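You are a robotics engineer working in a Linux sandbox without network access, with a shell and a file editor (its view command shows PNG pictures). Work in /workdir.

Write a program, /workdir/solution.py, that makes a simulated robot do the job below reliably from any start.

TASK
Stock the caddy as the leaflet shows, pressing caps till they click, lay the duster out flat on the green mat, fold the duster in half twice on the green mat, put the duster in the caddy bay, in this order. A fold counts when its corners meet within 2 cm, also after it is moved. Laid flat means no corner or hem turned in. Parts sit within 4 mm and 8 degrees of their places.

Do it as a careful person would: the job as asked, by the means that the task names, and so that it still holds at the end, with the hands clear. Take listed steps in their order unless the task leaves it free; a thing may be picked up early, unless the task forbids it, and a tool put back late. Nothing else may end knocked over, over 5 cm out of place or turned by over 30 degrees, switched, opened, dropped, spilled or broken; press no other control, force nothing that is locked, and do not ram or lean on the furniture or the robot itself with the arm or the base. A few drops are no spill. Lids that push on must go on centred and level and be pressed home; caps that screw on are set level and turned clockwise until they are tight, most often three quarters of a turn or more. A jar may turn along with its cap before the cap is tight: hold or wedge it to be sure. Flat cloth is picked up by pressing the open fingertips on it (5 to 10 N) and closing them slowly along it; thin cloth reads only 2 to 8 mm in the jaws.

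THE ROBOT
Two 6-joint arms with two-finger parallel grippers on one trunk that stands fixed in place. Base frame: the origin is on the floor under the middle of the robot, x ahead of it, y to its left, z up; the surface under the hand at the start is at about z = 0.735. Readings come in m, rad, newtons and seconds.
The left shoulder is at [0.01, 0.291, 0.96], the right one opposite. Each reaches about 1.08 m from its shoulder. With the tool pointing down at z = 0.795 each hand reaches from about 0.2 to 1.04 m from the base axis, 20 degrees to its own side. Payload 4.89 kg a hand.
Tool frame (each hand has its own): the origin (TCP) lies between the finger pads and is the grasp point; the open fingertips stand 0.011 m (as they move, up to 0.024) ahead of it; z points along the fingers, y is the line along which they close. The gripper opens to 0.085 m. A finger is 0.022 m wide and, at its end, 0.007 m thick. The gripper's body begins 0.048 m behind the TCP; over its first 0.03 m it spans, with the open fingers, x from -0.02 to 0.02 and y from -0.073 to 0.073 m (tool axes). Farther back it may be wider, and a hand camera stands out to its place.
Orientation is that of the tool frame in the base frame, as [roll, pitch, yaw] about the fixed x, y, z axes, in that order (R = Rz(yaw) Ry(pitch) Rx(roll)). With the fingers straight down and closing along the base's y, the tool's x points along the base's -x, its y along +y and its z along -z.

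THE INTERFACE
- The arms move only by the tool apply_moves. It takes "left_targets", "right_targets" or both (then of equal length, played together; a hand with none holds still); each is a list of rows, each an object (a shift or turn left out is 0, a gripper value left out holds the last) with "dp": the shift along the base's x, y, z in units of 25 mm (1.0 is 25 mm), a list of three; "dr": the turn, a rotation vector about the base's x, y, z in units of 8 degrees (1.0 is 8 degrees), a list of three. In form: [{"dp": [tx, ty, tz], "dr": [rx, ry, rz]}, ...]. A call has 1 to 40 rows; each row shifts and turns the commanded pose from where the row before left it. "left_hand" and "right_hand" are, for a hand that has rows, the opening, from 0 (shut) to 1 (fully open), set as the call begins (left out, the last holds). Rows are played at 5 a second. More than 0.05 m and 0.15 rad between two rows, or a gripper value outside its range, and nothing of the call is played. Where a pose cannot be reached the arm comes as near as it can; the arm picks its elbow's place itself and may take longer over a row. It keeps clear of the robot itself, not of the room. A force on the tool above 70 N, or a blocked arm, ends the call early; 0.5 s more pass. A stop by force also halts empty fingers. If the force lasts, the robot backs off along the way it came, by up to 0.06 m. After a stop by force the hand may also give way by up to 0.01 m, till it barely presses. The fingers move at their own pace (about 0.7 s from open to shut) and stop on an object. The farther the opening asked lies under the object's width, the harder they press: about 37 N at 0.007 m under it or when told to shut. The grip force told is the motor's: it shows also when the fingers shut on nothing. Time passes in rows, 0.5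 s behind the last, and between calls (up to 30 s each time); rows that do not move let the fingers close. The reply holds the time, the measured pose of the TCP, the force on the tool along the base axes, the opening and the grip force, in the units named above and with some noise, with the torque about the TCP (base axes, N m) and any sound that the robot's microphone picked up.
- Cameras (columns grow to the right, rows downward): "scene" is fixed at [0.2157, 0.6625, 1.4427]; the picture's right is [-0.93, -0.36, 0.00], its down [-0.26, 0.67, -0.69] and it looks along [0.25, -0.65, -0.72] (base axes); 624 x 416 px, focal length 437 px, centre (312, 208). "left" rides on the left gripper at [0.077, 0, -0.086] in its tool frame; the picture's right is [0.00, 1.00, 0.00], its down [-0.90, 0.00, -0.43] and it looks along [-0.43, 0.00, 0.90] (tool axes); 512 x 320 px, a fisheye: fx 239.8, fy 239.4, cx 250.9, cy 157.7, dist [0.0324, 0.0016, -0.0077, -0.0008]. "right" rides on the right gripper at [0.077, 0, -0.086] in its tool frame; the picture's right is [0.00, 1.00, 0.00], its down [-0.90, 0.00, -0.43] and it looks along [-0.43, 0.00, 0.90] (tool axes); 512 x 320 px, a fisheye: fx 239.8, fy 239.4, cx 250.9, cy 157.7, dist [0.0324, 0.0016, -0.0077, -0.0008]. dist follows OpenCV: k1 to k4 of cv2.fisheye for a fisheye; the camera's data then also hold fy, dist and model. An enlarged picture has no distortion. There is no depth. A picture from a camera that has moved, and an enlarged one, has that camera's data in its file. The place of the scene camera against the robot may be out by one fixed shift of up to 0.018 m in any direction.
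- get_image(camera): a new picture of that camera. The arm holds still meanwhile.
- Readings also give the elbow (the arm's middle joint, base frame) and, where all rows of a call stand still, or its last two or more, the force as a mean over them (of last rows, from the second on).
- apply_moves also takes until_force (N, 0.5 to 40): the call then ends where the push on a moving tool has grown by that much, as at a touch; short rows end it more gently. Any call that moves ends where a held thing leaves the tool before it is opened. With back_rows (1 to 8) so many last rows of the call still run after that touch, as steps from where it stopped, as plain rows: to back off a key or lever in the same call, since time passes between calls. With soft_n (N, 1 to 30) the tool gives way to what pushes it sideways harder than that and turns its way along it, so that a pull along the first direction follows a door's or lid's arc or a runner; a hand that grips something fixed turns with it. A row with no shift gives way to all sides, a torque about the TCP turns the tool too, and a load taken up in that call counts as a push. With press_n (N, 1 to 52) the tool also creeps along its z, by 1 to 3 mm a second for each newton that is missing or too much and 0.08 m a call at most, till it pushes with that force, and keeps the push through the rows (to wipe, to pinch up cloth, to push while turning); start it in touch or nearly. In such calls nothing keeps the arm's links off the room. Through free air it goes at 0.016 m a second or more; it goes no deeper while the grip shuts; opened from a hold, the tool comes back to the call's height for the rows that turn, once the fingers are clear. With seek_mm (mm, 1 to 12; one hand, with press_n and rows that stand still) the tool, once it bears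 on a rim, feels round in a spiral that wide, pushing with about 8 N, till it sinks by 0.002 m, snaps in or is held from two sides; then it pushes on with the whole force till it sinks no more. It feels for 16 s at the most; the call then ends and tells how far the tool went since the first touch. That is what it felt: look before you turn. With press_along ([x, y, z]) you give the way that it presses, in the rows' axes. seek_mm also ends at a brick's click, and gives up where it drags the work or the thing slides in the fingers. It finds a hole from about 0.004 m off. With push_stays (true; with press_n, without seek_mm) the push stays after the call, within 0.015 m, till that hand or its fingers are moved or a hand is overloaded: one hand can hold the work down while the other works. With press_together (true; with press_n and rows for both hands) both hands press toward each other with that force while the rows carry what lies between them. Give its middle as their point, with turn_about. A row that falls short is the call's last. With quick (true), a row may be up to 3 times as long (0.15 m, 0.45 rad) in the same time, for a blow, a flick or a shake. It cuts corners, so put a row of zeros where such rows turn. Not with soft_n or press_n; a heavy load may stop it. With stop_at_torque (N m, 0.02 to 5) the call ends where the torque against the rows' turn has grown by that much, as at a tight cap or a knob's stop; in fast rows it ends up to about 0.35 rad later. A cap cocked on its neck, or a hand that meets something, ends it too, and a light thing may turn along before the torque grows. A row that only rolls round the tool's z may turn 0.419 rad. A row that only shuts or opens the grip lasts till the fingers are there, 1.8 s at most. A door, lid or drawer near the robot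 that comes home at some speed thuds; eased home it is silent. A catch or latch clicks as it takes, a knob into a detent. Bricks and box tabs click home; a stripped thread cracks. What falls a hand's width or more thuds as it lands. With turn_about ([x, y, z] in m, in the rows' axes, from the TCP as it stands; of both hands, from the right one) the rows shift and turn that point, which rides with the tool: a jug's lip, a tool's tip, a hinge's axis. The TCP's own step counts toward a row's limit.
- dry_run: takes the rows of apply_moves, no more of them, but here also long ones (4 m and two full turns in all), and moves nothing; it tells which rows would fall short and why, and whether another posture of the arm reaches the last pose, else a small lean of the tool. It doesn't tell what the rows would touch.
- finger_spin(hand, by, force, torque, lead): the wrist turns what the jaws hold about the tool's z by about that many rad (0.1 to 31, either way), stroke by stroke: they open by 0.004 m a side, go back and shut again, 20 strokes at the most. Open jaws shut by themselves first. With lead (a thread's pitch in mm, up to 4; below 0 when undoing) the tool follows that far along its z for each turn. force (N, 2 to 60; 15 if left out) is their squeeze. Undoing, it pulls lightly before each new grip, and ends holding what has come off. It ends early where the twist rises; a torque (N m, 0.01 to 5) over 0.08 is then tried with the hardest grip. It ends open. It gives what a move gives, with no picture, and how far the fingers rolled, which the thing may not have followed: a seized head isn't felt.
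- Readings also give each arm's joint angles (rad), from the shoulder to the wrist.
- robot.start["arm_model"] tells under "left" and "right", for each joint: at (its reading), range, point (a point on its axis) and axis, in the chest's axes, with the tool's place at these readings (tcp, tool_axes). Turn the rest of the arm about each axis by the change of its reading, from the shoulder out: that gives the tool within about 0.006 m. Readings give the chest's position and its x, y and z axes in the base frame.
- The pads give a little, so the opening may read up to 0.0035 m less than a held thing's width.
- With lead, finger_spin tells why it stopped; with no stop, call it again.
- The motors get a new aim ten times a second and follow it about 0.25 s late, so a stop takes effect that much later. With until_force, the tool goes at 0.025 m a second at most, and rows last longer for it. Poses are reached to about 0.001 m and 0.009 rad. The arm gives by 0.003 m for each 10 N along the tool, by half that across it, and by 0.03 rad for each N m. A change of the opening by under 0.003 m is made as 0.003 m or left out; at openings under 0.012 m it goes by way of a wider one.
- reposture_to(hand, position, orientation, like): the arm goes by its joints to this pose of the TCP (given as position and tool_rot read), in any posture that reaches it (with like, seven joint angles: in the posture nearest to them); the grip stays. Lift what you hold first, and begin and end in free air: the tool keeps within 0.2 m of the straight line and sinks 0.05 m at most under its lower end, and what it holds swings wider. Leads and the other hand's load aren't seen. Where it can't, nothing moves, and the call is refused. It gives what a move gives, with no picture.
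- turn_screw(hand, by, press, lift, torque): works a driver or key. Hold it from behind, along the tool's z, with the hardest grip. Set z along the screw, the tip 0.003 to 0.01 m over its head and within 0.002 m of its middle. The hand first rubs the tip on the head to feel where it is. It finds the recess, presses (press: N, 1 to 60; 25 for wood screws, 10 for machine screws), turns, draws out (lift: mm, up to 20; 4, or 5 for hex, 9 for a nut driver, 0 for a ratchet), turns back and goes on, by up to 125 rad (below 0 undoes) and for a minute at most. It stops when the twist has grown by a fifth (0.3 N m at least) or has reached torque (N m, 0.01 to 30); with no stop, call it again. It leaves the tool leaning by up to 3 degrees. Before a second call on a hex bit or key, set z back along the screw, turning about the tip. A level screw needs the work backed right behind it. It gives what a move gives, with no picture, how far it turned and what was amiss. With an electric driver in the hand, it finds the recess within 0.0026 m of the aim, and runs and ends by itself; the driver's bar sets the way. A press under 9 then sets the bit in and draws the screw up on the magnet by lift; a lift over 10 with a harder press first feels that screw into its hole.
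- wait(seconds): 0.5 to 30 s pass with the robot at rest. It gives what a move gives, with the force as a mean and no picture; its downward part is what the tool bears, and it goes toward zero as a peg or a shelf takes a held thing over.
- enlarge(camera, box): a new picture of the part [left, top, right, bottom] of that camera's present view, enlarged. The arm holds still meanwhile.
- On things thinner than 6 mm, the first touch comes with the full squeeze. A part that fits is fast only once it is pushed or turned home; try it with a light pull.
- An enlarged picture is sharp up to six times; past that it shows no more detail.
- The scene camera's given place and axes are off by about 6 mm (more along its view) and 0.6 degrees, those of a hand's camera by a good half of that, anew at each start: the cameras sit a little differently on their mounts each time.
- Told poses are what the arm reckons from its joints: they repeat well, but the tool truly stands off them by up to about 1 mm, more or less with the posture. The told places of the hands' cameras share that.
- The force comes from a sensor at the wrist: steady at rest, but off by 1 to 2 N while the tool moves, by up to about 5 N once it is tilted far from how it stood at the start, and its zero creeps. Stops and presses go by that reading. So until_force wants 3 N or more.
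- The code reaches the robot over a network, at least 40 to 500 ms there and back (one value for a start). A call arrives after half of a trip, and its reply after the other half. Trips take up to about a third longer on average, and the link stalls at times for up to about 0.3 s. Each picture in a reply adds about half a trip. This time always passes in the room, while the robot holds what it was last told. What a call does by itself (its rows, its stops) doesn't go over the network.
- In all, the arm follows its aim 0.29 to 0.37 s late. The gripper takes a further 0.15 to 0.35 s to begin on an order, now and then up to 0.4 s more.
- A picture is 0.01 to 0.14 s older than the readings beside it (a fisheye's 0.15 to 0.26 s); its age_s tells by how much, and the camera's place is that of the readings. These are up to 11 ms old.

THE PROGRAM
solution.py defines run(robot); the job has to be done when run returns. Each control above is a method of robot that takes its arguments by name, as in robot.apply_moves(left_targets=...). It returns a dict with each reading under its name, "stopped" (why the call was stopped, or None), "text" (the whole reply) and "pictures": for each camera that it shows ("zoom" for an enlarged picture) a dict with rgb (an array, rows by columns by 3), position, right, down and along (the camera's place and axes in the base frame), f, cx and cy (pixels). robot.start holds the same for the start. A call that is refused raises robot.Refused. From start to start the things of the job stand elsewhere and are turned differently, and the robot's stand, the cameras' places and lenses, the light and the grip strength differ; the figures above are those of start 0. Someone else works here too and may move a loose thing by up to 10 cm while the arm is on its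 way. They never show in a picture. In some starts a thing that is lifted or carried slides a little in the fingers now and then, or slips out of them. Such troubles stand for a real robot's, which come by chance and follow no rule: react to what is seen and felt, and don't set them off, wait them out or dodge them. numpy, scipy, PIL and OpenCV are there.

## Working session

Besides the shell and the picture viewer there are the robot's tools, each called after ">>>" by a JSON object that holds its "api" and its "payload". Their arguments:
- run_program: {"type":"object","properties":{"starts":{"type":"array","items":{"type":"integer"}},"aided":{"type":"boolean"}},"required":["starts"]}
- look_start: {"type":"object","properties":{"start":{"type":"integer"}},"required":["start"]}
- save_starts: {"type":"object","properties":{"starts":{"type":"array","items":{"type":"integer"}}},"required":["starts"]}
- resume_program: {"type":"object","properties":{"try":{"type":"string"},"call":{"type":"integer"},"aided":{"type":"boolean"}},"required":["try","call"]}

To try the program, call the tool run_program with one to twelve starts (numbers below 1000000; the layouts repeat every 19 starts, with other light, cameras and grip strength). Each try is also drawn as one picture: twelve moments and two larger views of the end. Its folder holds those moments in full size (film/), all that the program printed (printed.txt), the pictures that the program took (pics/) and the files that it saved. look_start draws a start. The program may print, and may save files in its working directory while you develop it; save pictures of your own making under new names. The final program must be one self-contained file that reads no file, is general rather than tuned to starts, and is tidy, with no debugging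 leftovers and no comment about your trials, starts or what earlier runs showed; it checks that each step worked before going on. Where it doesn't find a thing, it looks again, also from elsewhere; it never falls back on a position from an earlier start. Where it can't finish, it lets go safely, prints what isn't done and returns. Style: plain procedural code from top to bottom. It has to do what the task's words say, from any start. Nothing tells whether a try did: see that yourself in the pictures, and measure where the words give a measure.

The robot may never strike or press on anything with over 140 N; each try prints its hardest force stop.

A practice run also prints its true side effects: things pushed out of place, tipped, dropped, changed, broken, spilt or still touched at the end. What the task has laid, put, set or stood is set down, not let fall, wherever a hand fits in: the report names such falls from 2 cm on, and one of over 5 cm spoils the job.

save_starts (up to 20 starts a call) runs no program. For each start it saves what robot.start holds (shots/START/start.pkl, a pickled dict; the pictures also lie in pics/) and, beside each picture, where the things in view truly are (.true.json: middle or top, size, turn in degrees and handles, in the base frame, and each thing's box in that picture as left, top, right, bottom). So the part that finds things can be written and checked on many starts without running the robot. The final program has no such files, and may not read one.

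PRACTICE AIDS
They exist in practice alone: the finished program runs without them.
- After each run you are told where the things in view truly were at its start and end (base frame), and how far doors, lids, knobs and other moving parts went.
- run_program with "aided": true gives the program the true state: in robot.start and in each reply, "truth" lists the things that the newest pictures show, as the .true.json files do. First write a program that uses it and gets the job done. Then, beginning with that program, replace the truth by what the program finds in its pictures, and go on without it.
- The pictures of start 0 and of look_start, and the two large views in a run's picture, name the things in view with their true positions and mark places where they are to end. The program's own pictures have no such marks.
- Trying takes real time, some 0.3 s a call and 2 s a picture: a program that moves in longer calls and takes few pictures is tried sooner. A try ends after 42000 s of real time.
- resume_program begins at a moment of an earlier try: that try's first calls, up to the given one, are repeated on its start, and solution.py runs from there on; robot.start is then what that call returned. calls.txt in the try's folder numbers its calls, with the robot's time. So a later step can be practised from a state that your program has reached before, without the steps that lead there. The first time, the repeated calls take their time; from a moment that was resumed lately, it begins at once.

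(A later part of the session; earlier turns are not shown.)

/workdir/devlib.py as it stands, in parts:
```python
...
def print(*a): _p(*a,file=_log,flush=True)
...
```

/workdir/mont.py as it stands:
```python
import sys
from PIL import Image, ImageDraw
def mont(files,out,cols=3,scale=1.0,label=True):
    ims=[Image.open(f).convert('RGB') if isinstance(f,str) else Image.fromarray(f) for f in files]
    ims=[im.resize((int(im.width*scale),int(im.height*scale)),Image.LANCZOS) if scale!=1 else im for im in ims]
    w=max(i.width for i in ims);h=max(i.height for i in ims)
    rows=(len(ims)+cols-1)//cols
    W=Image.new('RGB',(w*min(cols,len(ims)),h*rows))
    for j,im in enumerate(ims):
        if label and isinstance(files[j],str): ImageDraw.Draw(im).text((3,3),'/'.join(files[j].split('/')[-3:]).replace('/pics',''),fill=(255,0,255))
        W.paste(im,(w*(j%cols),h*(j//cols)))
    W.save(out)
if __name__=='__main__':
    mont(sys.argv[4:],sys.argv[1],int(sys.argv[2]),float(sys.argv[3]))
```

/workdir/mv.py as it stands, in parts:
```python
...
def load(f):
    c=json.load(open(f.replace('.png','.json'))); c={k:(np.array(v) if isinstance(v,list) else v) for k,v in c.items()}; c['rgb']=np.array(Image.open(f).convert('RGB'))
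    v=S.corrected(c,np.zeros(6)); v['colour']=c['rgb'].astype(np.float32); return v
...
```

```bash
cd /workdir; grep -n '"black"' src/p*.py | cut -c1-160; python3 - <<'E'
from mont import mont
r='runs/094_start197/'
mont([r+f'pics/{n}_zoom.png' for n in (295,296,305,306,310,314)]+[r+'film/11_350s.png',r+'film/10_285s.png'],'v/b.png',4,0.8)
E
for n in 305 306 310 314; do cat runs/094_start197/pics/${n}_zoom.json; echo; done; python3 - <<'E'
import json,glob
for s in range(19):
    seen={}
    for f in glob.glob(f'/workdir/shots/{s}/**/*.true.json',recursive=True):
        d=json.load(open(f)); d=d if isinstance(d,list) else d.get('things',d)
        for t in d: seen[(t['name'],tuple(t.get('centre',t.get('top',[0]))))]=t
    if s==7:
        for k,t in seen.items(): print({a:b for a,b in t.items() if a in('name','centre','top','size','yaw','top_z')})
    print(s,[(t['name'][:14],t.get('centre'),t.get('size'),t.get('yaw')) for t in seen.values() if 'leaf' in t['name']])
E
```

```text
src/p1_base.py:351:    if name == "black":
src/p2_parts.py:18:        ("black", (72.5, 6.5), (82, 6.3), (88, 5)))),
src/p2_parts.py:28:        ("black", (56.5, 10.2), (70, 10.2), (79, 9.3)))),
src/p2_parts.py:34:        ("black", (72.5, 4.3), (104, 2)))),
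src/p2_parts.py:328:    busy = (edges | (saturation > 0.45) | paint(colour, "blue") | paint(colour, "black")) & ~mat & seen
{"position": [0.3417, 0.0188, 1.0428], "right": [0.7514, 0.6598, -0.0046], "down": [0.4636, -0.523, 0.7152], "along": [0.4694, -0.5396, -0.6989], "f": 387.1, "cx": 214.5, "cy": 340.9, "age_s": 0.221}
{"position": [0.3417, 0.0188, 1.0428], "right": [0.7514, 0.6598, -0.0046], "down": [0.4636, -0.523, 0.7152], "along": [0.4694, -0.5396, -0.6989], "f": 990.9, "cx": 252.2, "cy": 574.8, "age_s": 0.201}
{"position": [0.5532, -0.352, 1.0123], "right": [0.1314, 0.9913, -0.0008], "down": [0.6948, -0.0916, 0.7133], "along": [0.707, -0.0943, -0.7008], "f": 919.8, "cx": 253.9, "cy": 557.7, "age_s": 0.206}
{"position": [0.695, -0.3705, 1.079], "right": [0.1231, 0.9924, 0.0029], "down": [0.9486, -0.1186, 0.2937], "along": [0.2917, -0.0334, -0.9559], "f": 599.1, "cx": 257.1, "cy": 472.2, "age_s": 0.205}
0 []
1 [('leaflet', [0.954, 0.188, 0.868], [0.42, 0.193, 0.265], -86.0)]
2 [('leaflet', [0.847, 0.241, 0.868], [0.42, 0.193, 0.265], -86.0)]
3 []
4 [('leaflet', [0.794, 0.158, 0.868], [0.42, 0.193, 0.265], -89.0)]
5 [('leaflet', [0.944, 0.161, 0.868], [0.42, 0.193, 0.265], -94.0)]
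6 [('leaflet', [0.825, 0.335, 0.868], [0.42, 0.193, 0.265], -84.0)]
{'name': 'cleaning caddy', 'centre': [0.384, -0.002, 0.749], 'size': [0.202, 0.251, 0.026], 'yaw': -139.0}
{'name': 'cleaner bottle', 'centre': [0.674, -0.213, 0.779], 'size': [0.034, 0.034, 0.088], 'yaw': -175.0}
{'name': 'swab tube', 'centre': [0.334, -0.25, 0.77], 'size': [0.028, 0.028, 0.07], 'yaw': 103.0}
{'name': 'dusting brush', 'centre': [0.44, -0.383, 0.775], 'size': [0.028, 0.028, 0.08], 'yaw': 88.0}
{'name': 'air blower', 'centre': [0.49, -0.305, 0.787], 'size': [0.043, 0.043, 0.104], 'yaw': -16.0}
{'name': 'bottle cap', 'centre': [0.261, -0.252, 0.747], 'size': [0.027, 0.027, 0.025], 'yaw': 122.0}
{'name': 'tube cap', 'centre': [0.351, -0.376, 0.745], 'size': [0.031, 0.031, 0.02], 'yaw': 124.0}
{'name': 'brush cap', 'centre': [0.694, -0.37, 0.749], 'size': [0.028, 0.028, 0.04], 'yaw': 123.0}
{'name': 'duster', 'centre': [0.668, -0.136, 0.751], 'top_z': 0.787}
{'name': 'green mat', 'top': [0.455, 0.22, 0.737], 'size': [0.4, 0.42], 'yaw': -91.0}
{'name': 'caddy bay', 'top': [0.368, 0.016, 0.742], 'size': [0.192, 0.192], 'yaw': -139.0}
{'name': 'short antenna', 'centre': [0.564, -0.463, 0.784], 'size': [0.017, 0.017, 0.086], 'yaw': 89.0}
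{'name': 'antenna holder', 'centre': [0.564, -0.463, 0.747], 'size': [0.048, 0.048, 0.024], 'yaw': -91.0}
{'name': 'radio housing', 'centre': [0.493, -0.531, 0.795], 'size': [0.063, 0.041, 0.12], 'yaw': -91.0}
{'name': 'leaflet', 'centre': [0.787, 0.184, 0.868], 'size': [0.42, 0.193, 0.265], 'yaw': -90.0}
{'name': 'channel knob', 'centre': [0.394, -0.479, 0.745], 'size': [0.015, 0.015, 0.02], 'yaw': 89.0}
7 [('leaflet', [0.787, 0.184, 0.868], [0.42, 0.193, 0.265], -90.0)]
8 [('leaflet', [0.832, 0.282, 0.868], [0.42, 0.193, 0.265], -92.0), ('leaflet', [0.834, -0.619, 0.868], [0.42, 0.193, 0.265], -90.0)]
9 [('leaflet', [0.884, 0.216, 0.868], [0.42, 0.193, 0.265], -86.0)]
10 []
11 [('leaflet', [0.874, 0.237, 0.868], [0.42, 0.193, 0.265], -94.0)]
12 [('leaflet', [0.927, 0.229, 0.868], [0.42, 0.193, 0.265], -91.0)]
13 []
14 [('leaflet', [0.931, 0.306, 0.868], [0.42, 0.193, 0.265], -90.0)]
15 []
16 []
17 [('leaflet', [0.814, 0.166, 0.868], [0.42, 0.193, 0.265], -90.0)]
18 []
```

View /workdir/v/b.png

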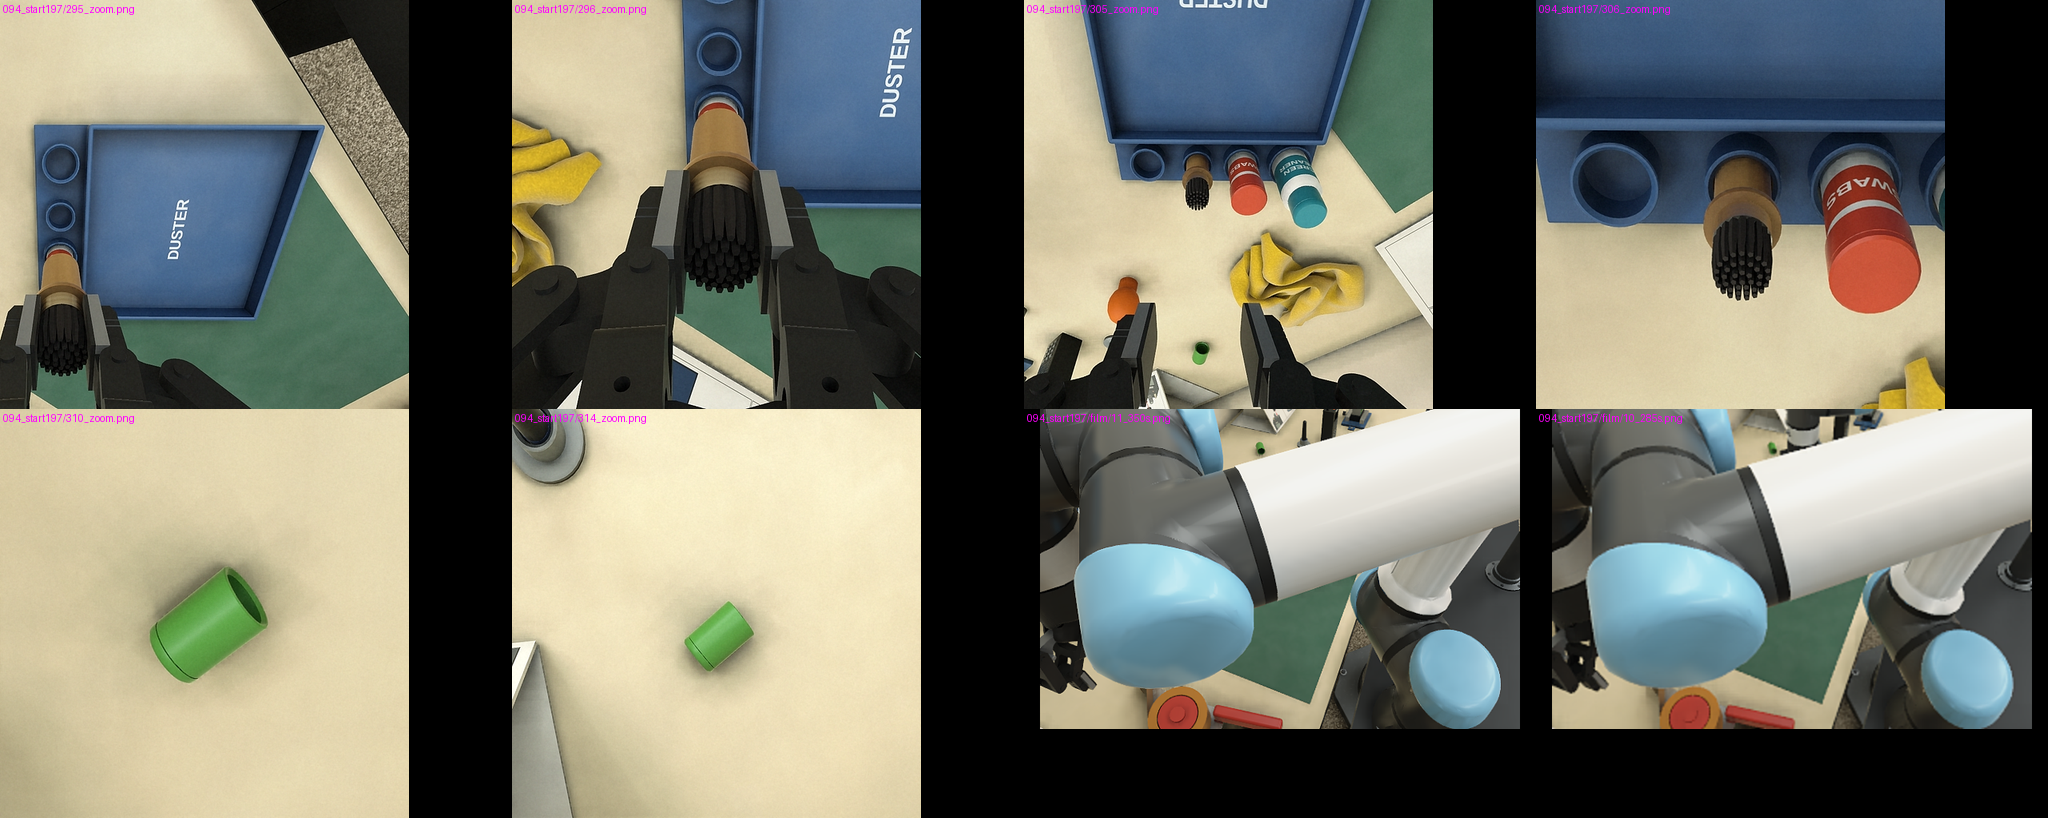

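```bash
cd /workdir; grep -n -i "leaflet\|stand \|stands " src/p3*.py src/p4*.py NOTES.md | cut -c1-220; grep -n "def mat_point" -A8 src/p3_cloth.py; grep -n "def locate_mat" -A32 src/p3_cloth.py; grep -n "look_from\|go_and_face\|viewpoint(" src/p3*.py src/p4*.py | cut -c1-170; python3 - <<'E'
import json,glob,numpy as np
for s in sorted(int(p.split('/')[-1]) for p in glob.glob('/workdir/shots/*')):
    if s>18: break
    seen={}
    for f in glob.glob(f'/workdir/shots/{s}/**/*.true.json',recursive=True):
        d=json.load(open(f)); d=d if isinstance(d,list) else d.get('things',d)
        for t in d: seen[t['name']]=t
    m=seen.get('green mat'); l=seen.get('leaflet')
    ps=[seen[n]['centre'] for n in ('cleaner bottle','swab tube','dusting brush','air blower','bottle cap','tube cap','brush cap') if n in seen]
    print(s,m and (m['top'][:2],m['yaw']),l and round(l['centre'][0]-m['top'][0],3),'far parts',[(round(p[0]-m['top'][0],2),round(p[1]-m['top'][1],2)) for p in ps if m and p[0]-m['top'][0]>0.13])
E
```

```text
src/p4_fold.py:82:    """The right hand stands the near end up as a taut triangle, and the left one takes both its layers by their faces."""
src/p4_fold.py:288:    """Stand the caddy to the right of the mat, with a free corner of the bay toward it."""
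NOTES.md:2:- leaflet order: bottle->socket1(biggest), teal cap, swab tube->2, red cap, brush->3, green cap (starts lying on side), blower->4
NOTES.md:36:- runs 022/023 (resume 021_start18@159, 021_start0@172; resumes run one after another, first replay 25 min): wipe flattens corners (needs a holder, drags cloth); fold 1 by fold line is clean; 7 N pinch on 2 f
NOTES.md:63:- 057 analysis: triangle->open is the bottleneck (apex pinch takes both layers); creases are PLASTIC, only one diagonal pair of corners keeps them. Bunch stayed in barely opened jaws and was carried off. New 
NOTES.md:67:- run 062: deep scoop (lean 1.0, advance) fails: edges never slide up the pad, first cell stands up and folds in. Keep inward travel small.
8:def mat_point(along, across, z=MAT_TOP):
9-    return at_height(bot["mat"]["centre"], z) + spin(bot["mat"]["yaw"]) @ [along, across, 0.0]
10-
11-
12-def locate_mat():
13-    for x, y in ((0.55, 0.22), (0.50, 0.05), (0.60, 0.40), (0.40, 0.22)):
14-        spot = np.array([x, y, MAT_TOP])
15-        for _ in range(2):
16-            colour, places = plan_view(look_from("left", spot, 0.55, field=1.15), spot, 0.36, MAT_TOP, 0.002)
12:def locate_mat():
13-    for x, y in ((0.55, 0.22), (0.50, 0.05), (0.60, 0.40), (0.40, 0.22)):
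14-        spot = np.array([x, y, MAT_TOP])
15-        for _ in range(2):
16-            colour, places = plan_view(look_from("left", spot, 0.55, field=1.15), spot, 0.36, MAT_TOP, 0.002)
17-            green = largest(ndimage.binary_opening(paint(colour, "mat"), iterations=3))
18-            log_picture("mat", colour * (1 - 0.5 * green[..., None]))
19-            if green.sum() < 5000:
20-                break
21-            centre, sides, angle = cv2.minAreaRect((places[green][:, :2] * 1000).astype(np.float32))
22-            spot = at_height(np.array(centre) / 1000, MAT_TOP)
23-            log("mat", spot.round(3), np.round(sides), round(angle, 1))
24-            if 385 < min(sides) and 408 < max(sides) < 440:
25-                handy = np.clip([0.52, 0.15, MAT_TOP], spot - [0.03, 0.018, 0.0], spot + [0.025, 0.0, 0.0])
26-                bot["mat"] = {"middle": spot, "centre": handy, "yaw": wrap(np.radians(angle), np.pi / 2)}
27-                return
28-    raise RuntimeError("the green mat is not to be seen")
29-
30-
31-def duster_outline(view, centre):
32-    """The duster's outline on a level plane, anticlockwise with a point every millimetre."""
33-    colour, places = plan_view(view, centre, 0.30, centre[2] + 0.002)
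34-    mask = ndimage.binary_fill_holes(largest(ndimage.binary_opening(paint(colour, "yellow"), iterations=2)))
35-    log_picture("plan", colour)
36-    if mask.sum() < 4000:
37-        return None
38-    cells = max(cv2.findContours(mask.astype(np.uint8), cv2.RETR_EXTERNAL, cv2.CHAIN_APPROX_NONE)[0], key=len)[:, 0]
39-    rim = ndimage.gaussian_filter1d(places[cells[:, 1], cells[:, 0], :2], 1.2, axis=0, mode="wrap")
40-    if area(rim) < 0:
41-        rim = rim[::-1]
42-    rim = np.vstack([rim, rim[:1]])
43-    run = np.concatenate([[0.0], np.cumsum(length(np.diff(rim, axis=0)))])
44-    marks = np.arange(0.0, run[-1], 0.001)
src/p3_cloth.py:16:            colour, places = plan_view(look_from("left", spot, 0.55, field=1.15), spot, 0.36, MAT_TOP, 0.002)
src/p3_cloth.py:56:            rim = duster_outline(look_from(hand, lookout, distance, field=0.95), lookout)
src/p3_cloth.py:306:    rim = duster_outline(look_from(OTHER[holder], spot, 0.47, 0.9 * SIDE[holder], 0.38, field=1.0), spot)
src/p4_fold.py:48:    rim = duster_outline(look_from("left", spot, 0.5, field=0.95), spot)
src/p4_fold.py:134:    colour, places = plan_view(look_from("left", middle, 0.33, -2.2, 0.62, field=0.7), middle, 0.135, middle[2], 0.0008)
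src/p4_fold.py:246:    go_and_face("right", bot["caddy"]["place"], 0.40, easy_yaw("right", bot["caddy"]["place"]))
0 ([0.458, 0.171], -86.0) None far parts [(0.25, -0.48), (0.13, -0.53)]
1 ([0.624, 0.196], -87.0) 0.33 far parts [(0.22, -0.46)]
2 ([0.515, 0.222], -85.0) 0.332 far parts [(0.32, -0.35), (0.15, -0.55), (0.33, -0.48)]
3 ([0.505, 0.19], -84.0) None far parts [(0.17, -0.46), (0.18, -0.55), (0.32, -0.45)]
4 ([0.465, 0.179], -89.0) 0.329 far parts [(0.22, -0.44), (0.14, -0.54)]
5 ([0.609, 0.227], -94.0) 0.335 far parts [(0.19, -0.48), (0.13, -0.6)]
6 ([0.484, 0.338], -84.0) 0.341 far parts [(0.2, -0.53), (0.14, -0.41), (0.24, -0.43)]
7 ([0.455, 0.22], -91.0) 0.332 far parts [(0.22, -0.43), (0.24, -0.59)]
8 ([0.502, 0.304], -90.0) 0.332 far parts [(0.21, -0.5)]
9 ([0.544, 0.23], -86.0) 0.34 far parts [(0.14, -0.58), (0.24, -0.46)]
10 ([0.593, 0.134], -91.0) None far parts [(0.24, -0.5), (0.16, -0.48)]
11 ([0.537, 0.274], -93.0) 0.337 far parts [(0.23, -0.59)]
12 ([0.587, 0.231], -91.0) 0.34 far parts [(0.23, -0.53), (0.14, -0.53)]
13 ([0.612, 0.288], -84.0) None far parts [(0.22, -0.52), (0.21, -0.42)]
14 ([0.603, 0.316], -88.0) 0.328 far parts []
15 ([0.58, 0.242], -84.0) None far parts [(0.19, -0.4)]
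16 ([0.533, 0.199], -95.0) None far parts [(0.25, -0.59)]
17 ([0.486, 0.192], -90.0) 0.328 far parts [(0.23, -0.47)]
18 ([0.653, 0.189], -93.0) None far parts []
```

```bash
cd /workdir; cat f3.py; python3 f3.py 094 2>&1 | tail -20; python3 f3.py 093 | tail -8; python3 f3.py 091 | tail -14
```

```text
# f3.py RUN.. : corners (FB,FT,NT,NB) of every packet in the packet's axes; best common shift
import sys,glob,re,numpy as np,itertools
D=[]
for d in sorted(sum([glob.glob(f'runs/{a}*') for a in sys.argv[1:]],[])):
    order=None
    for l in open(d+'/log.txt'):
        if ' T view' in l: view=np.array(eval(l[l.index('[['):]))
        if 'folded? 0' in l: flat=view
        if '] strip' in l:
            far=np.argsort(-view[:,0]); f=sorted(far[:2],key=lambda i:-flat[i,1]); n=sorted(far[2:],key=lambda i:flat[i,1]); 
            # the half that lay left in the flat state ends up on top?
            order=[f[1],f[0],n[1],n[0]]; so=np.r_[view[order[2],:2]-view[order[3],:2],view[order[1],:2]-view[order[0],:2]]; sz=view[order,2]-738
        if 'OFF packet' in l and order:
            k=np.array(eval(l[l.index('[['):l.index(']]')+2]))[order].astype(float); k[:,:2]-=k[:2,:2].mean(0); D.append((d[5:],k,so,sz))
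def sp(k,dim): return max(np.linalg.norm((a-b)[:dim]) for a,b in itertools.combinations(k,2))
def adj(k,dim): return max(np.linalg.norm((k[i]-k[i-1])[:dim]) for i in range(4))
for n,k,so,sz in D: print(n,' '.join('(%3d,%3d,%2d)'%tuple(c) for c in k),'xy %d 3D %d adj %d %d'%(sp(k,2),sp(k,3),adj(k,2),adj(k,3)),'strip',so,sz)
for dx in (0,-3,-6,-9):
    print(dx,[ '%d: %.1f/%.1f'%(dy,np.mean([sp(k+np.outer([0,0,1,1],[dx,dy,0]),2) for _,k,_,_ in D]),max(sp(k+np.outer([0,0,1,1],[dx,dy,0]),2) for _,k,_,_ in D)) for dy in (-2,0,2,4,6)])
Traceback (most recent call last):
  File "/workdir/f3.py", line 6, in <module>
    for l in open(d+'/log.txt'):
             ~~~~^^^^^^^^^^^^^^
FileNotFoundError: [Errno 2] No such file or directory: 'runs/094_start190/log.txt'
093_start146 (  1,  0, 0) ( -1,  0, 8) (  7, -5, 8) ( -2,  0,12) xy 11 3D 12 adj 11 12 strip [ 0 -2 -2  0] [ 0 14  4  0]
093_start148 ( -2,  1, 0) (  2, -1, 3) (  9,  1, 6) ( -1,  7, 3) xy 11 3D 12 adj 11 12 strip [ 2  4  1 -5] [ 0 14 12 12]
093_start148 ( -1,  0, 0) (  1,  0, 4) (  5,  1, 6) ( -3,  4, 5) xy 9 3D 9 adj 9 9 strip [ 2  4  1 -5] [ 0 14 12 12]
093_start151 (  0,  0, 0) (  0,  0, 5) (  9, -8, 7) ( -6,  7, 8) xy 21 3D 21 adj 21 21 strip [-1  0 -5 -7] [ 0 23  2  0]
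0 ['-2: 14.1/21.2', '0: 13.9/21.2', '2: 13.9/21.2', '4: 14.2/21.9', '6: 14.8/23.4']
-3 ['-2: 13.8/21.2', '0: 13.8/21.6', '2: 14.0/22.8', '4: 14.4/24.1', '6: 15.1/25.5']
-6 ['-2: 14.0/23.3', '0: 14.2/24.2', '2: 14.6/25.2', '4: 15.2/26.4', '6: 16.0/27.7']
-9 ['-2: 15.3/26.0', '0: 15.5/26.8', '2: 16.0/27.8', '4: 16.7/28.8', '6: 17.5/30.0']
091_start124 (  4,  3, 0) ( -4, -3, 3) ( -3, -7,12) (-22,  5, 8) xy 26 3D 27 adj 26 27 strip [-5  0 -4 -2] [0 4 2 0]
091_start127 (  5,  7, 0) ( -5, -7, 1) ( 19,  3, 2) (  9,  9, 0) xy 26 3D 26 adj 26 26 strip [  0   3 -10 -18] [ 3 12 14 12]
091_start127 (  6,  8, 0) ( -6, -8, 2) ( 13,  1, 6) (  4,  6, 5) xy 21 3D 22 adj 21 22 strip [  0   3 -10 -18] [ 3 12 14 12]
091_start130 (  0, -1, 0) (  0,  1, 1) (  7,  0, 6) ( -5,  6, 3) xy 14 3D 15 adj 14 15 strip [-3  1  5  3] [ 0  9 12 10]
091_start130 (  0,  0, 0) (  0,  0, 2) (  2,  2, 4) ( -8,  6, 3) xy 11 3D 11 adj 11 11 strip [-3  1  5  3] [ 0  9 12 10]
091_start131 ( -1, -1, 0) (  1,  1,12) (  1,  0,13) ( -2,  4,19) xy 5 3D 19 adj 5 19 strip [ 3 -2  4  0] [ 0 16  2  0]
091_start131 ( -1,  0, 0) (  1,  0,11) (  1,  0,13) ( -5,  2,15) xy 6 3D 15 adj 6 15 strip [ 3 -2  4  0] [ 0 16  2  0]
091_start132 (  8,  8, 0) ( -8, -8, 4) ( 12,  5, 6) (  0, 15, 7) xy 24 3D 24 adj 23 23 strip [ -2   3 -17 -15] [ 0 11  7  5]
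091_start132 (  0, -1, 1) (  0,  1, 3) (  4, -4, 0) (  2,  2, 4) xy 7 3D 8 adj 7 8 strip [4 0 2 0] [ 5  7 10  8]
091_start132 (  0,  0, 0) (  0,  0, 2) (  4, -4, 0) (  1, -1, 3) xy 7 3D 7 adj 7 7 strip [4 0 2 0] [ 5  7 10  8]
0 ['-2: 16.9/39.1', '0: 16.8/41.0', '2: 16.9/43.0', '4: 17.3/45.0', '6: 17.9/47.0']
-3 ['-2: 17.0/39.3', '0: 16.9/41.3', '2: 17.1/43.3', '4: 17.6/45.3', '6: 18.4/47.3']
-6 ['-2: 17.9/39.8', '0: 17.8/41.8', '2: 18.1/43.7', '4: 18.8/45.7', '6: 19.6/47.7']
-9 ['-2: 19.4/40.5', '0: 19.4/42.4', '2: 19.8/44.4', '4: 20.4/46.3', '6: 21.2/48.3']
```

```bash
cd /workdir; cat src/p4_fold.py
```

```text
# ---------------------------------------------------------------- folding and packing

INSET = 0.02
PATIENCE = 4500.0


def fold_once(rim):
    """Pinch the middles of the near and far hems, lift until the halves hang together, and draw them out to the right.

    The right hand keeps its hold on the near end of the fold."""
    ahead = heading(bot["mat"]["yaw"])
    near, far, along = midline(rim, ahead)
    if not pinch({"left": pose(far - INSET * along + 0.036 * UP, bearing(along)),
                  "right": pose(near + INSET * along + 0.036 * UP, bearing(along) + np.pi)}):
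        return False
    grips = {hand: here(hand) for hand in SIDE}
    middle = np.mean([crest(grip) for grip in grips.values()], axis=0)
    swing = wrap(bearing(ahead) - bearing(along))

    def held(across, height, tip):
        turn = Rotation.from_rotvec(tip * ahead) * Rotation.from_rotvec(swing * UP)
        return {hand: carried(grips[hand], middle, mat_point(0.0, across, MAT_TOP + height), turn.as_rotvec()) for hand in SIDE}

    if not carry({hand: shifted(grips[hand], 0.15 * UP) for hand in SIDE}, held(0.07, 0.175, 0.0), held(0.06, 0.15, 0.0),
                 held(0.0, 0.11, 0.15), held(-0.092, 0.035, 0.5), held(-0.10, 0.025, 0.5), step=0.012):
        return False
    slip_off({"left": 0.04 * np.cross(ahead, UP)})
    return holds_cloth("right")


def crest(where):
    """Where the top of a pinched-up fold lies between the pads."""
    return where[:3] + 0.006 * tool_axes(where)[:, 2]


def slip_off(runs):
    """Open the fingers and draw them off the cloth level, which tips what they held over flat."""
    set_jaws({hand: gap(hand) + 0.012 for hand in runs})
    away = {hand: shifted(here(hand), run + 0.004 * UP) for hand, run in runs.items()}
    play(route([away, {hand: shifted(away[hand], 0.06 * UP) for hand in runs}], step=0.012))
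    play(route([{hand: shifted(risen(hand, CLEAR), run) for hand, run in runs.items()}]))


def view_strip():
    """Look at the duster folded once: the middle of its fold, its axes and its loose corners; None if it lies badly."""
    spot = mat_point(0.0, -0.03, MAT_TOP + 0.002)
    set_jaws({"left": OPEN})
    rim = duster_outline(look_from("left", spot, 0.5, field=0.95), spot)
    log_truth("view", None)
    if rim is None or not folded(rim, 1, here("right")[:2]):
        return None
    axes = spin(bearing(midline(rim, heading(bot["mat"]["yaw"]))[2]))
    corners = sorted((at_height(corner, spot[2]) for corner in frame_of(rim)), key=lambda corner: corner @ axes[:, 1])
    pivot = np.mean(corners[:2], axis=0)
    near, far = sorted((corners[2:] - pivot) @ axes, key=lambda corner: corner[0])
    log("strip", (near * 1000).round(), (far * 1000).round(), ((crest(here("right")) - pivot) @ axes * 1000).round())
    return {"place": pivot, "axes": axes, "near": near, "far": far, "radius": (pivot - crest(here("right"))) @ axes[:, 0]}


def flap_turn(angle, roll):
    """A turn of the strip's near end, in the strip's axes, about a line at that angle to its fold."""
    return Rotation.from_rotvec(-roll * heading(-angle))


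def at_fold(strip, angle, roll, lift=0.0, place=None):
    """The right hand's goal as it goes with the near end: lifted by so much, or else at that place over the strip."""
    spoke, hemward, _ = flap_turn(angle, roll).apply(np.diag([-1.0, 1.0, 1.0]))
    liked = unit(np.array([0.0, 1.25 - angle / np.pi, -1.0]))
    fingers = unit(liked - 0.55 * (liked @ spoke) * spoke)
    tips = 0.02 * hemward + (place or strip["radius"] * spoke + lift * UP)
    return {"right": gripping(point_of(strip, tips), *[fingers, unit(np.cross(spoke, fingers))] @ strip["axes"].T, np.pi / 2)}


def at_hem(strip, angle, roll, lift=0.0, place=None):
    """The same for the left hand, which holds the two loose corners."""
    turn = flap_turn(angle, roll)
    tips = place or turn.apply(strip["near"] + [0.014, -0.038, 0.0]) + lift * UP
    return {"left": gripping(point_of(strip, tips), *turn.apply([heading(0.39), UP]) @ strip["axes"].T, -1.0)}


def take_loose_corners(strip):
    """The right hand stands the near end up as a taut triangle, and the left one takes both its layers by their faces."""
    if not carry(*(at_fold(strip, np.pi / 4, roll, 0.018 * np.sin(roll)) for roll in np.linspace(0.4, np.pi / 2, 4)), step=0.012):
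        return False
    log_truth("stood", "right")
    grip = shifted(at_hem(strip, np.pi / 4, np.pi / 2)["left"], strip["axes"] @ [-0.003, -0.003, 0.0])
    course = (-0.03, 0.1), (-0.03, 0.0), (0.005, -0.009), (0.001, -0.008), (0.0, -0.004), (0.0, 0.0)
    stops = within_reach(*({"left": shifted(grip, dip * tool_axes(grip)[:, 2] + rise * UP)} for dip, rise in course),
                         level_pads=True)
    if not stops:
        return False
    move(stops[0], jaws={"left": 0.06})
    move(*stops[1:3], step=0.015)
    log_peek("left")
    for stop, opening in zip(stops[3:], (0.036, 0.024, 0.013)):
        move(stop, jaws={"left": opening})
    set_jaws({"left": 0.0})
    log("straddled", gap("left"), gap("right"))
    log_truth("straddled", "left")
    return holds_cloth("left")


def fold_again():
    """Lay the strip's near end over onto the far one, hanging slack on the way so that the fold comes in the middle."""
    strip = view_strip()
    if not strip or not take_loose_corners(strip):
        return False
    stops = [at_fold(strip, angle, np.pi / 2, lift) | at_hem(strip, angle, np.pi / 2, 0.008)
             for angle, lift in ((0.95, 0.014), (1.25, 0.011))]
    for roll, run, height in ((1.67, 0.035, 0.139), (2.02, 0.375, 0.109), (2.4, 0.70, 0.064), (2.8, 0.93, 0.029),
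                              (3.0, 1.0, 0.0165)):
        fold = run * (strip["radius"] - 0.005), 0.0, height * strip["radius"] / 0.131
        hem = run * (strip["far"][0] - 0.0205), strip["far"][1] - 0.031, 1.03 * height
        stops.append(at_fold(strip, np.pi / 2, roll, place=fold) | at_hem(strip, np.pi / 2, min(roll, 2.2), place=hem))
    if not carry(*stops, step=0.012):
        return False
    log_truth("placed", "left")
    log_peek("left", 0.18)
    slip_off({"left": strip["axes"] @ [0.012, 0.02, 0.0], "right": strip["axes"] @ [0.0, -0.035, 0.0]})
    return True


def fold_twice(rim):
    iron(rim)
    rim = view_duster(mat_point(0.0, 0.0), 0.55)
    return folded(rim, 0) and fold_once(rim) and fold_again()


def loose_tips(rim):
    """Look aslant at the packet's loose corner: the tips in its outline, and that of the top layer by its hems' shadows."""
    middle = at_height(rim.mean(0), MAT_TOP + 0.008)
    out = bearing(max(frame_of(rim) - middle[:2], key=lambda spoke: spoke @ heading(bot["mat"]["yaw"] + 1.04)[:2]))
    park("right")
    colour, places = plan_view(look_from("left", middle, 0.33, -2.2, 0.62, field=0.7), middle, 0.135, middle[2], 0.0008)
    log_picture("diag", colour)
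    cloth = ndimage.binary_fill_holes(largest(ndimage.binary_opening(paint(colour, "yellow"))))
    if cloth.sum() < 20000:
        raise RuntimeError("the folded duster is not to be seen")
    light = cv2.GaussianBlur(colour[..., 1], (0, 0), 1.0)
    dark = ndimage.black_tophat(light, 9) / np.median(light[cloth])
    depth = ndimage.distance_transform_edt(cloth & ~ndimage.binary_propagation(dark > 0.12, mask=dark > 0.06))
    top = ndimage.binary_dilation(largest(depth > 11), iterations=22, mask=depth > 1.5)
    tips = [places[cloth][np.argmax(places[cloth] @ heading(out + turn))] for turn in (-0.4, 0.0, 0.4)]
    return np.array([*tips, places[top][np.argmax(places[top] @ heading(out))] + 0.002 * heading(out)])


def scoop(edge, inward, push):
    """Take all layers by their edge with the right hand: one pad pushes against it and lifts it, and the other closes on it."""
    wide, slant, floor = 0.07, 0.12, 0.0
    yaw = grip_across(edge, inward, 0.0)[3]

    def pad_at(reach, height, lean, opening=wide):
        where = pose([0.0, 0.0, 0.0], yaw, lean, bearing(inward))
        across = np.sin(lean) * UP + np.cos(lean) * inward
        ahead = (0.024 - 0.013 * (opening / OPEN) ** 2.7) * tool_axes(where)[:, 2]
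        middle = edge + reach * inward + (floor + height) * UP + opening / 2 * across
        return {"right": carried(where, ahead, middle, across * tilt * (lean - slant))}

    for tilt in (0.0, 0.25, 0.5, -0.25, 0.75):
        approach = pad_at(-0.015, 0.15, slant), pad_at(-0.015, 0.012, slant)
        if reachable(*approach, *(pad_at(push, 0.012, SCOOP_LEAN, opening) for opening in (wide, 0.0))):
            break
    else:
        return False
    move(*approach, jaws={"right": wide})
    for _ in range(3):
        feel(pad_at(-0.015, -0.006, slant), 3)
        if here("right")[2] < pad_at(0.0, 0.004, slant)["right"][2]:
            break
    else:
        return False
    floor = here("right")[2] - pad_at(0.0, 0.0, slant)["right"][2]
    play(route([pad_at(0.005, 0.0, slant)], step=0.004), press_n=3)
    play(route([pad_at((0.005 + push) / 2, 0.006, slant), pad_at(push - 0.001, 0.011, SCOOP_LEAN / 2),
                pad_at(push, 0.012, SCOOP_LEAN)], step=0.003, turn=0.09))
    for opening in np.linspace(wide, 0.0, 5)[1:]:
        play(route([pad_at(push, 0.012, SCOOP_LEAN, opening)]), {"right": opening})
    stay(["right"], 2)
    log("scooped", tilt, round(floor, 4), gap("right"))
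    return 0.0018 < gap("right") < 0.01


def drag_into_bay(rim, tries):
    """Take the packet by its closed corner and draw it over a corner of the bay, along the bay's diagonal."""
    park("left")
    clear_mat()
    frame = frame_of(rim)
    corner = frame[np.argmax(frame @ heading(bot["mat"]["yaw"] - 2.1)[:2])]
    inward = at_height(unit(frame.mean(0) - corner), 0.0)
    corner = at_height(corner, MAT_TOP) + inward * ((rim - corner) @ inward[:2]).min()
    if not scoop(corner, inward, (0.016, 0.011, 0.02)[tries % 3]):
        return
    log_offs("scooped")
    bay, sockets = at_height(bot["caddy"]["place"], MAT_TOP), bearing(bot["caddy"]["axes"][:, 0])
    way = max((heading(sockets + turn) for turn in (-np.pi / 4, np.pi / 4)), key=lambda way: way @ (bay - corner))
    grip = here("right")
    yaw = grip[3] + wrap(bearing(way) - bearing(-inward))
    course = ((-0.20, 0.025, -0.6 * way), (-0.165, 0.043, -0.6 * way), (-0.05, 0.043, -0.5 * way),
              (0.06, 0.04, 0.2 * heading(sockets)), (0.092, 0.034, 0.2 * heading(sockets)))
    if carry({"right": on_tips(corner - 0.01 * inward + 0.022 * UP, grip[3], grip[4:])},
             *({"right": on_tips(bay + run * way + height * UP, yaw, lean)} for run, height, lean in course), step=0.012):
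        log_peek("right")
        slip_off({"right": 0.015 * way})


def in_bay(rim):
    return np.abs(on_caddy(rim)).max() < 0.106


def pack_duster():
    """Look at the duster, do the step that its state calls for, and so on until it lies neatly folded in the bay."""
    spot, packet, drags = mat_point(0.18, -0.33), False, 0
    while (packet or bot["now"]["t"] < PATIENCE) and in_a_row("missed") < 4:
        try:
            set_down()
            rim = view_duster(at_height(spot, MAT_TOP + 0.008 * packet), 0.42 if packet else 0.55)
            log_sides(rim, packet)
            packet = neat = packet and folded(rim, 2) and drags < 7
            if packet:
                tips = loose_tips(rim)
                log("TIPS", round(length(tips[:, None] - tips).max() * 1000, 1))
                neat = length(tips[:, None] - tips).max() < (0.0215 if drags else 0.0205)
            if neat and in_bay(rim):
                return
            log_stage(int(neat), drags)
            if neat and on_mat(rim):
                step, spot, drags = "dragged", bot["caddy"]["place"], drags + 1
                drag_into_bay(rim, drags - 1)
            elif folded(rim, 0) and on_mat(rim):
                step, spot, drags = "folded", mat_point(0.04, -0.03), 0
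                packet = fold_twice(rim)
            else:
                spot, packet = mat_point(0.0, 0.0), False
                step = spread(rim)
        except (RuntimeError, ValueError) as trouble:
            print("trying again:", trouble)
            log("TROUBLE", traceback.format_exc()[-400:])
            step = "missed"
        bot["lays"].append(step)
    raise RuntimeError("the duster won't come right")


# ---------------------------------------------------------------- moving the caddy

def see_caddy():
    go_and_face("right", bot["caddy"]["place"], 0.40, easy_yaw("right", bot["caddy"]["place"]))
    caddy = track_caddy()
    bot["caddy"] = caddy or bot["caddy"]
    return bool(caddy)


def carry_caddy(goal):
    """Take the caddy by a side wall, if it can be the one that goes ahead, lift it a little and set it down as the goal stands."""
    caddy, pivot = bot["caddy"], np.array([0.025, 0.0, 0.0])
    facing = bearing(caddy["axes"][:, 0])
    turn = wrap(bearing(goal["axes"][:, 0]) - facing)
    start, end = point_of(caddy, pivot), at_height(point_of(goal, pivot), TABLE)
    easy = easy_yaw("right", (start + end) / 2) - turn / 2
    leading = np.copysign(1.0, heading(facing + turn / 2 + np.pi / 2) @ (end - start))
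    for side, (along, about) in [(side, way) for way in ((0.04, 0.0), (-0.01, np.pi)) for side in (leading, -leading)]:
        grip = pose(point_of(caddy, np.array([along, side * 0.0985, 0.034])), easy + wrap(facing + about - easy))
        stops = [{"right": carried(grip, start, start + min(1.0, 1.5 * share) * (end - start) + 0.021 * UP, share * turn * UP)}
                 for share in np.linspace(0.0, 1.0, 7)]
        if reachable({"right": raised(grip, 0.90)}, *stops):
            break
    else:
        raise RuntimeError("the caddy is out of reach")
    move({"right": raised(grip, 0.90)}, {"right": shifted(grip, 0.03 * UP)}, jaws={"right": 0.016})
    feel({"right": grip}, 5)
    log("wall", side, along, round(turn, 2), (here("right") - grip)[:3].round(4), force("right"))
    if here("right")[2] < grip[2] + 0.008:
        set_jaws({"right": 0.0})
        log("wall gap", gap("right"), force("right"), bot["now"]["right_wrist_torque"])
        if gap("right") > 0.002 and move(stops[0], step=0.004):
            log_caddy_state()
            play(route(stops[1:], step=0.005, turn=0.04), until_force=15)
            log_caddy_state()
            feel({"right": raised(here("right"), grip[2] - 0.002)}, 8, 0.002)
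            swung = here("right")[3] - grip[3]
            place = here("right")[:3] + spin(swung) @ (caddy["place"] - grip[:3])
            bot["caddy"] = thing(CADDY, at_height(place, caddy["place"][2]), spin(facing + swung))
    set_jaws({"right": 0.016})
    move({"right": shifted(here("right"), 0.04 * UP)}, step=0.015)
    move({"right": raised(here("right"), CLEAR)})


def clear_mat():
    """Stand the caddy to the right of the mat, with a free corner of the bay toward it."""
    bot.setdefault("home", bot["caddy"])
    for _ in range(5):
        if not see_caddy():
            locate_caddy("right")
        facing = bearing(bot["caddy"]["axes"][:, 0])
        angle = min(bot["mat"]["yaw"] + np.radians([-60, -160]), key=lambda angle: abs(wrap(angle - facing)))
        place = bot["mat"]["middle"] + spin(bot["mat"]["yaw"]) @ [-0.075, -0.44, 0.0] - 0.025 * heading(angle)
        if length((place - bot["caddy"]["place"])[:2]) < 0.025 and abs(wrap(angle - facing)) < 0.2:
            return
        carry_caddy(thing(CADDY, place, spin(angle)))
    raise RuntimeError("the caddy can't be moved off the mat")


def put_caddy_back():
    park("left")
    home = bot["home"]
    for _ in range(5):
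        if not see_caddy():
            break
        turn = wrap(bearing(home["axes"][:, 0]) - bearing(bot["caddy"]["axes"][:, 0]))
        if length((home["place"] - bot["caddy"]["place"])[:2]) < 0.025 and abs(turn) < 0.25:
            return
        carry_caddy(home)
    raise RuntimeError("the caddy can't be moved back")
```

```bash
cd /workdir; cat ed.py; cat > tips.py <<'E'
import glob,re,numpy as np,itertools
def sp(k,dim): return max(np.linalg.norm((a-b)[:dim]) for a,b in itertools.combinations(k,2))
for d in sorted(glob.glob('runs/08[89]*/log.txt')+glob.glob('runs/09*/log.txt')):
    out=[];k=None
    for l in open(d):
        if 'OFF packet' in l: k=np.array(eval(l[l.index('[['):l.index(']]')+2])).astype(float)
        if '] TIPS' in l and k is not None: out.append('%s→%.0f/%.0f'%(l.split()[-1],sp(k,2),sp(k,3)))
        if 'STAGE 1' in l: out.append('drag')
        if '] strip' in l: out.append('| t='+l[1:].split()[0])
    if out: print(d[5:-8],' '.join(out))
E
python3 tips.py; for d in runs/094_*; do echo $d $(tail -1 $d/calls.txt) $(grep -c "trying again" $d/printed.txt); done; cat runs/094_*/printed.txt | grep "trying" | sort | uniq -c
```

```text
def sub(s,a,b,new):
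    i=s.index(a); j=s.index(b,i) if b else len(s); return s[:i]+new+s[j:]
def rep(s,a,b):
    assert s.count(a)==1,(a,s.count(a)); return s.replace(a,b)
088_start40 | t=897 0.01602329010775765→17/18
089_start102 | t=1113 16.5→17/17 drag 16.4→16/16
089_start103 | t=1140 14.8→13/15 drag 17.9→12/14
089_start106 | t=928 11.2→21/21 drag 18.7→25/26
089_start107 | t=905 8.2→9/15 drag 8.7→7/18
089_start109 | t=1617 16.0→17/17 drag 16.6→14/15
089_start110 | t=1047 16.1→18/18 drag 14.1→14/17
089_start111 | t=1034 21.1→21/21
089_start95 | t=1687 20.2→18/25
089_start96 | t=1048 15.8→38/39 drag 18.3→15/16
089_start97 | t=949 19.0→18/21
091_start114 | t=1277 19.3→17/18 drag 14.0→14/15
091_start116 | t=851 17.0→16/16 drag 13.7→15/17
091_start117 | t=862 38.7→41/43 | t=1375 11.5→18/19 drag 25.9→22/25 | t=2124 15.4→14/14 drag 13.6→11/14
091_start118 | t=1433 18.0→18/18 drag 17.7→18/18
091_start119 | t=1640 12.1→16/16 drag 13.9→12/13
091_start123 | t=974 34.0→14/15 | t=1773 18.1→18/19 drag 3.4→17/22
091_start124 | t=1399 19.0→19/19 drag 28.7→26/27
091_start127 | t=1716 13.5→26/26 drag 10.3→22/22
091_start130 | t=963 15.9→15/15 drag 13.6→12/12
091_start131 | t=787 2.3→5/20 drag 10.4→7/16
091_start132 | t=1088 32.2→24/25 | t=2223 8.2→8/8 drag 9.7→7/7
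093_start133 | t=965 11.6→14/16 drag 13.3→12/14
093_start134 | t=460 23.5→21/23
093_start138 | t=432 17.0→18/18 drag 13.9→14/14
093_start139 | t=405 11.5→12/20 drag 16.2→16/16
093_start141 | t=607 17.6→16/16 drag 13.8→13/13
093_start143 | t=693 12.0→12/16 drag 13.9→11/12
093_start146 | t=465 13.9→12/15 drag 11.7→11/13
093_start148 | t=753 14.4→12/13 drag 9.9→9/10
093_start151 | t=464 21.5→21/21
runs/094_start190 1290 2088.5 s apply_moves 0
runs/094_start191 831 1630.5 s apply_moves 0
runs/094_start192 1099 1787.3 s apply_moves 0
runs/094_start193 301 364.9 s apply_moves 0
runs/094_start194 686 1142.5 s apply_moves 0
runs/094_start195 730 1286.0 s apply_moves 0
runs/094_start196 904 1373.6 s apply_moves 0
runs/094_start197 281 349.9 s apply_moves 0
runs/094_start198 766 1291.1 s apply_moves 0
runs/094_start199 641 1110.6 s apply_moves 0
runs/094_start200 688 1054.7 s apply_moves 0
runs/094_start201 689 1145.8 s apply_moves 0
```

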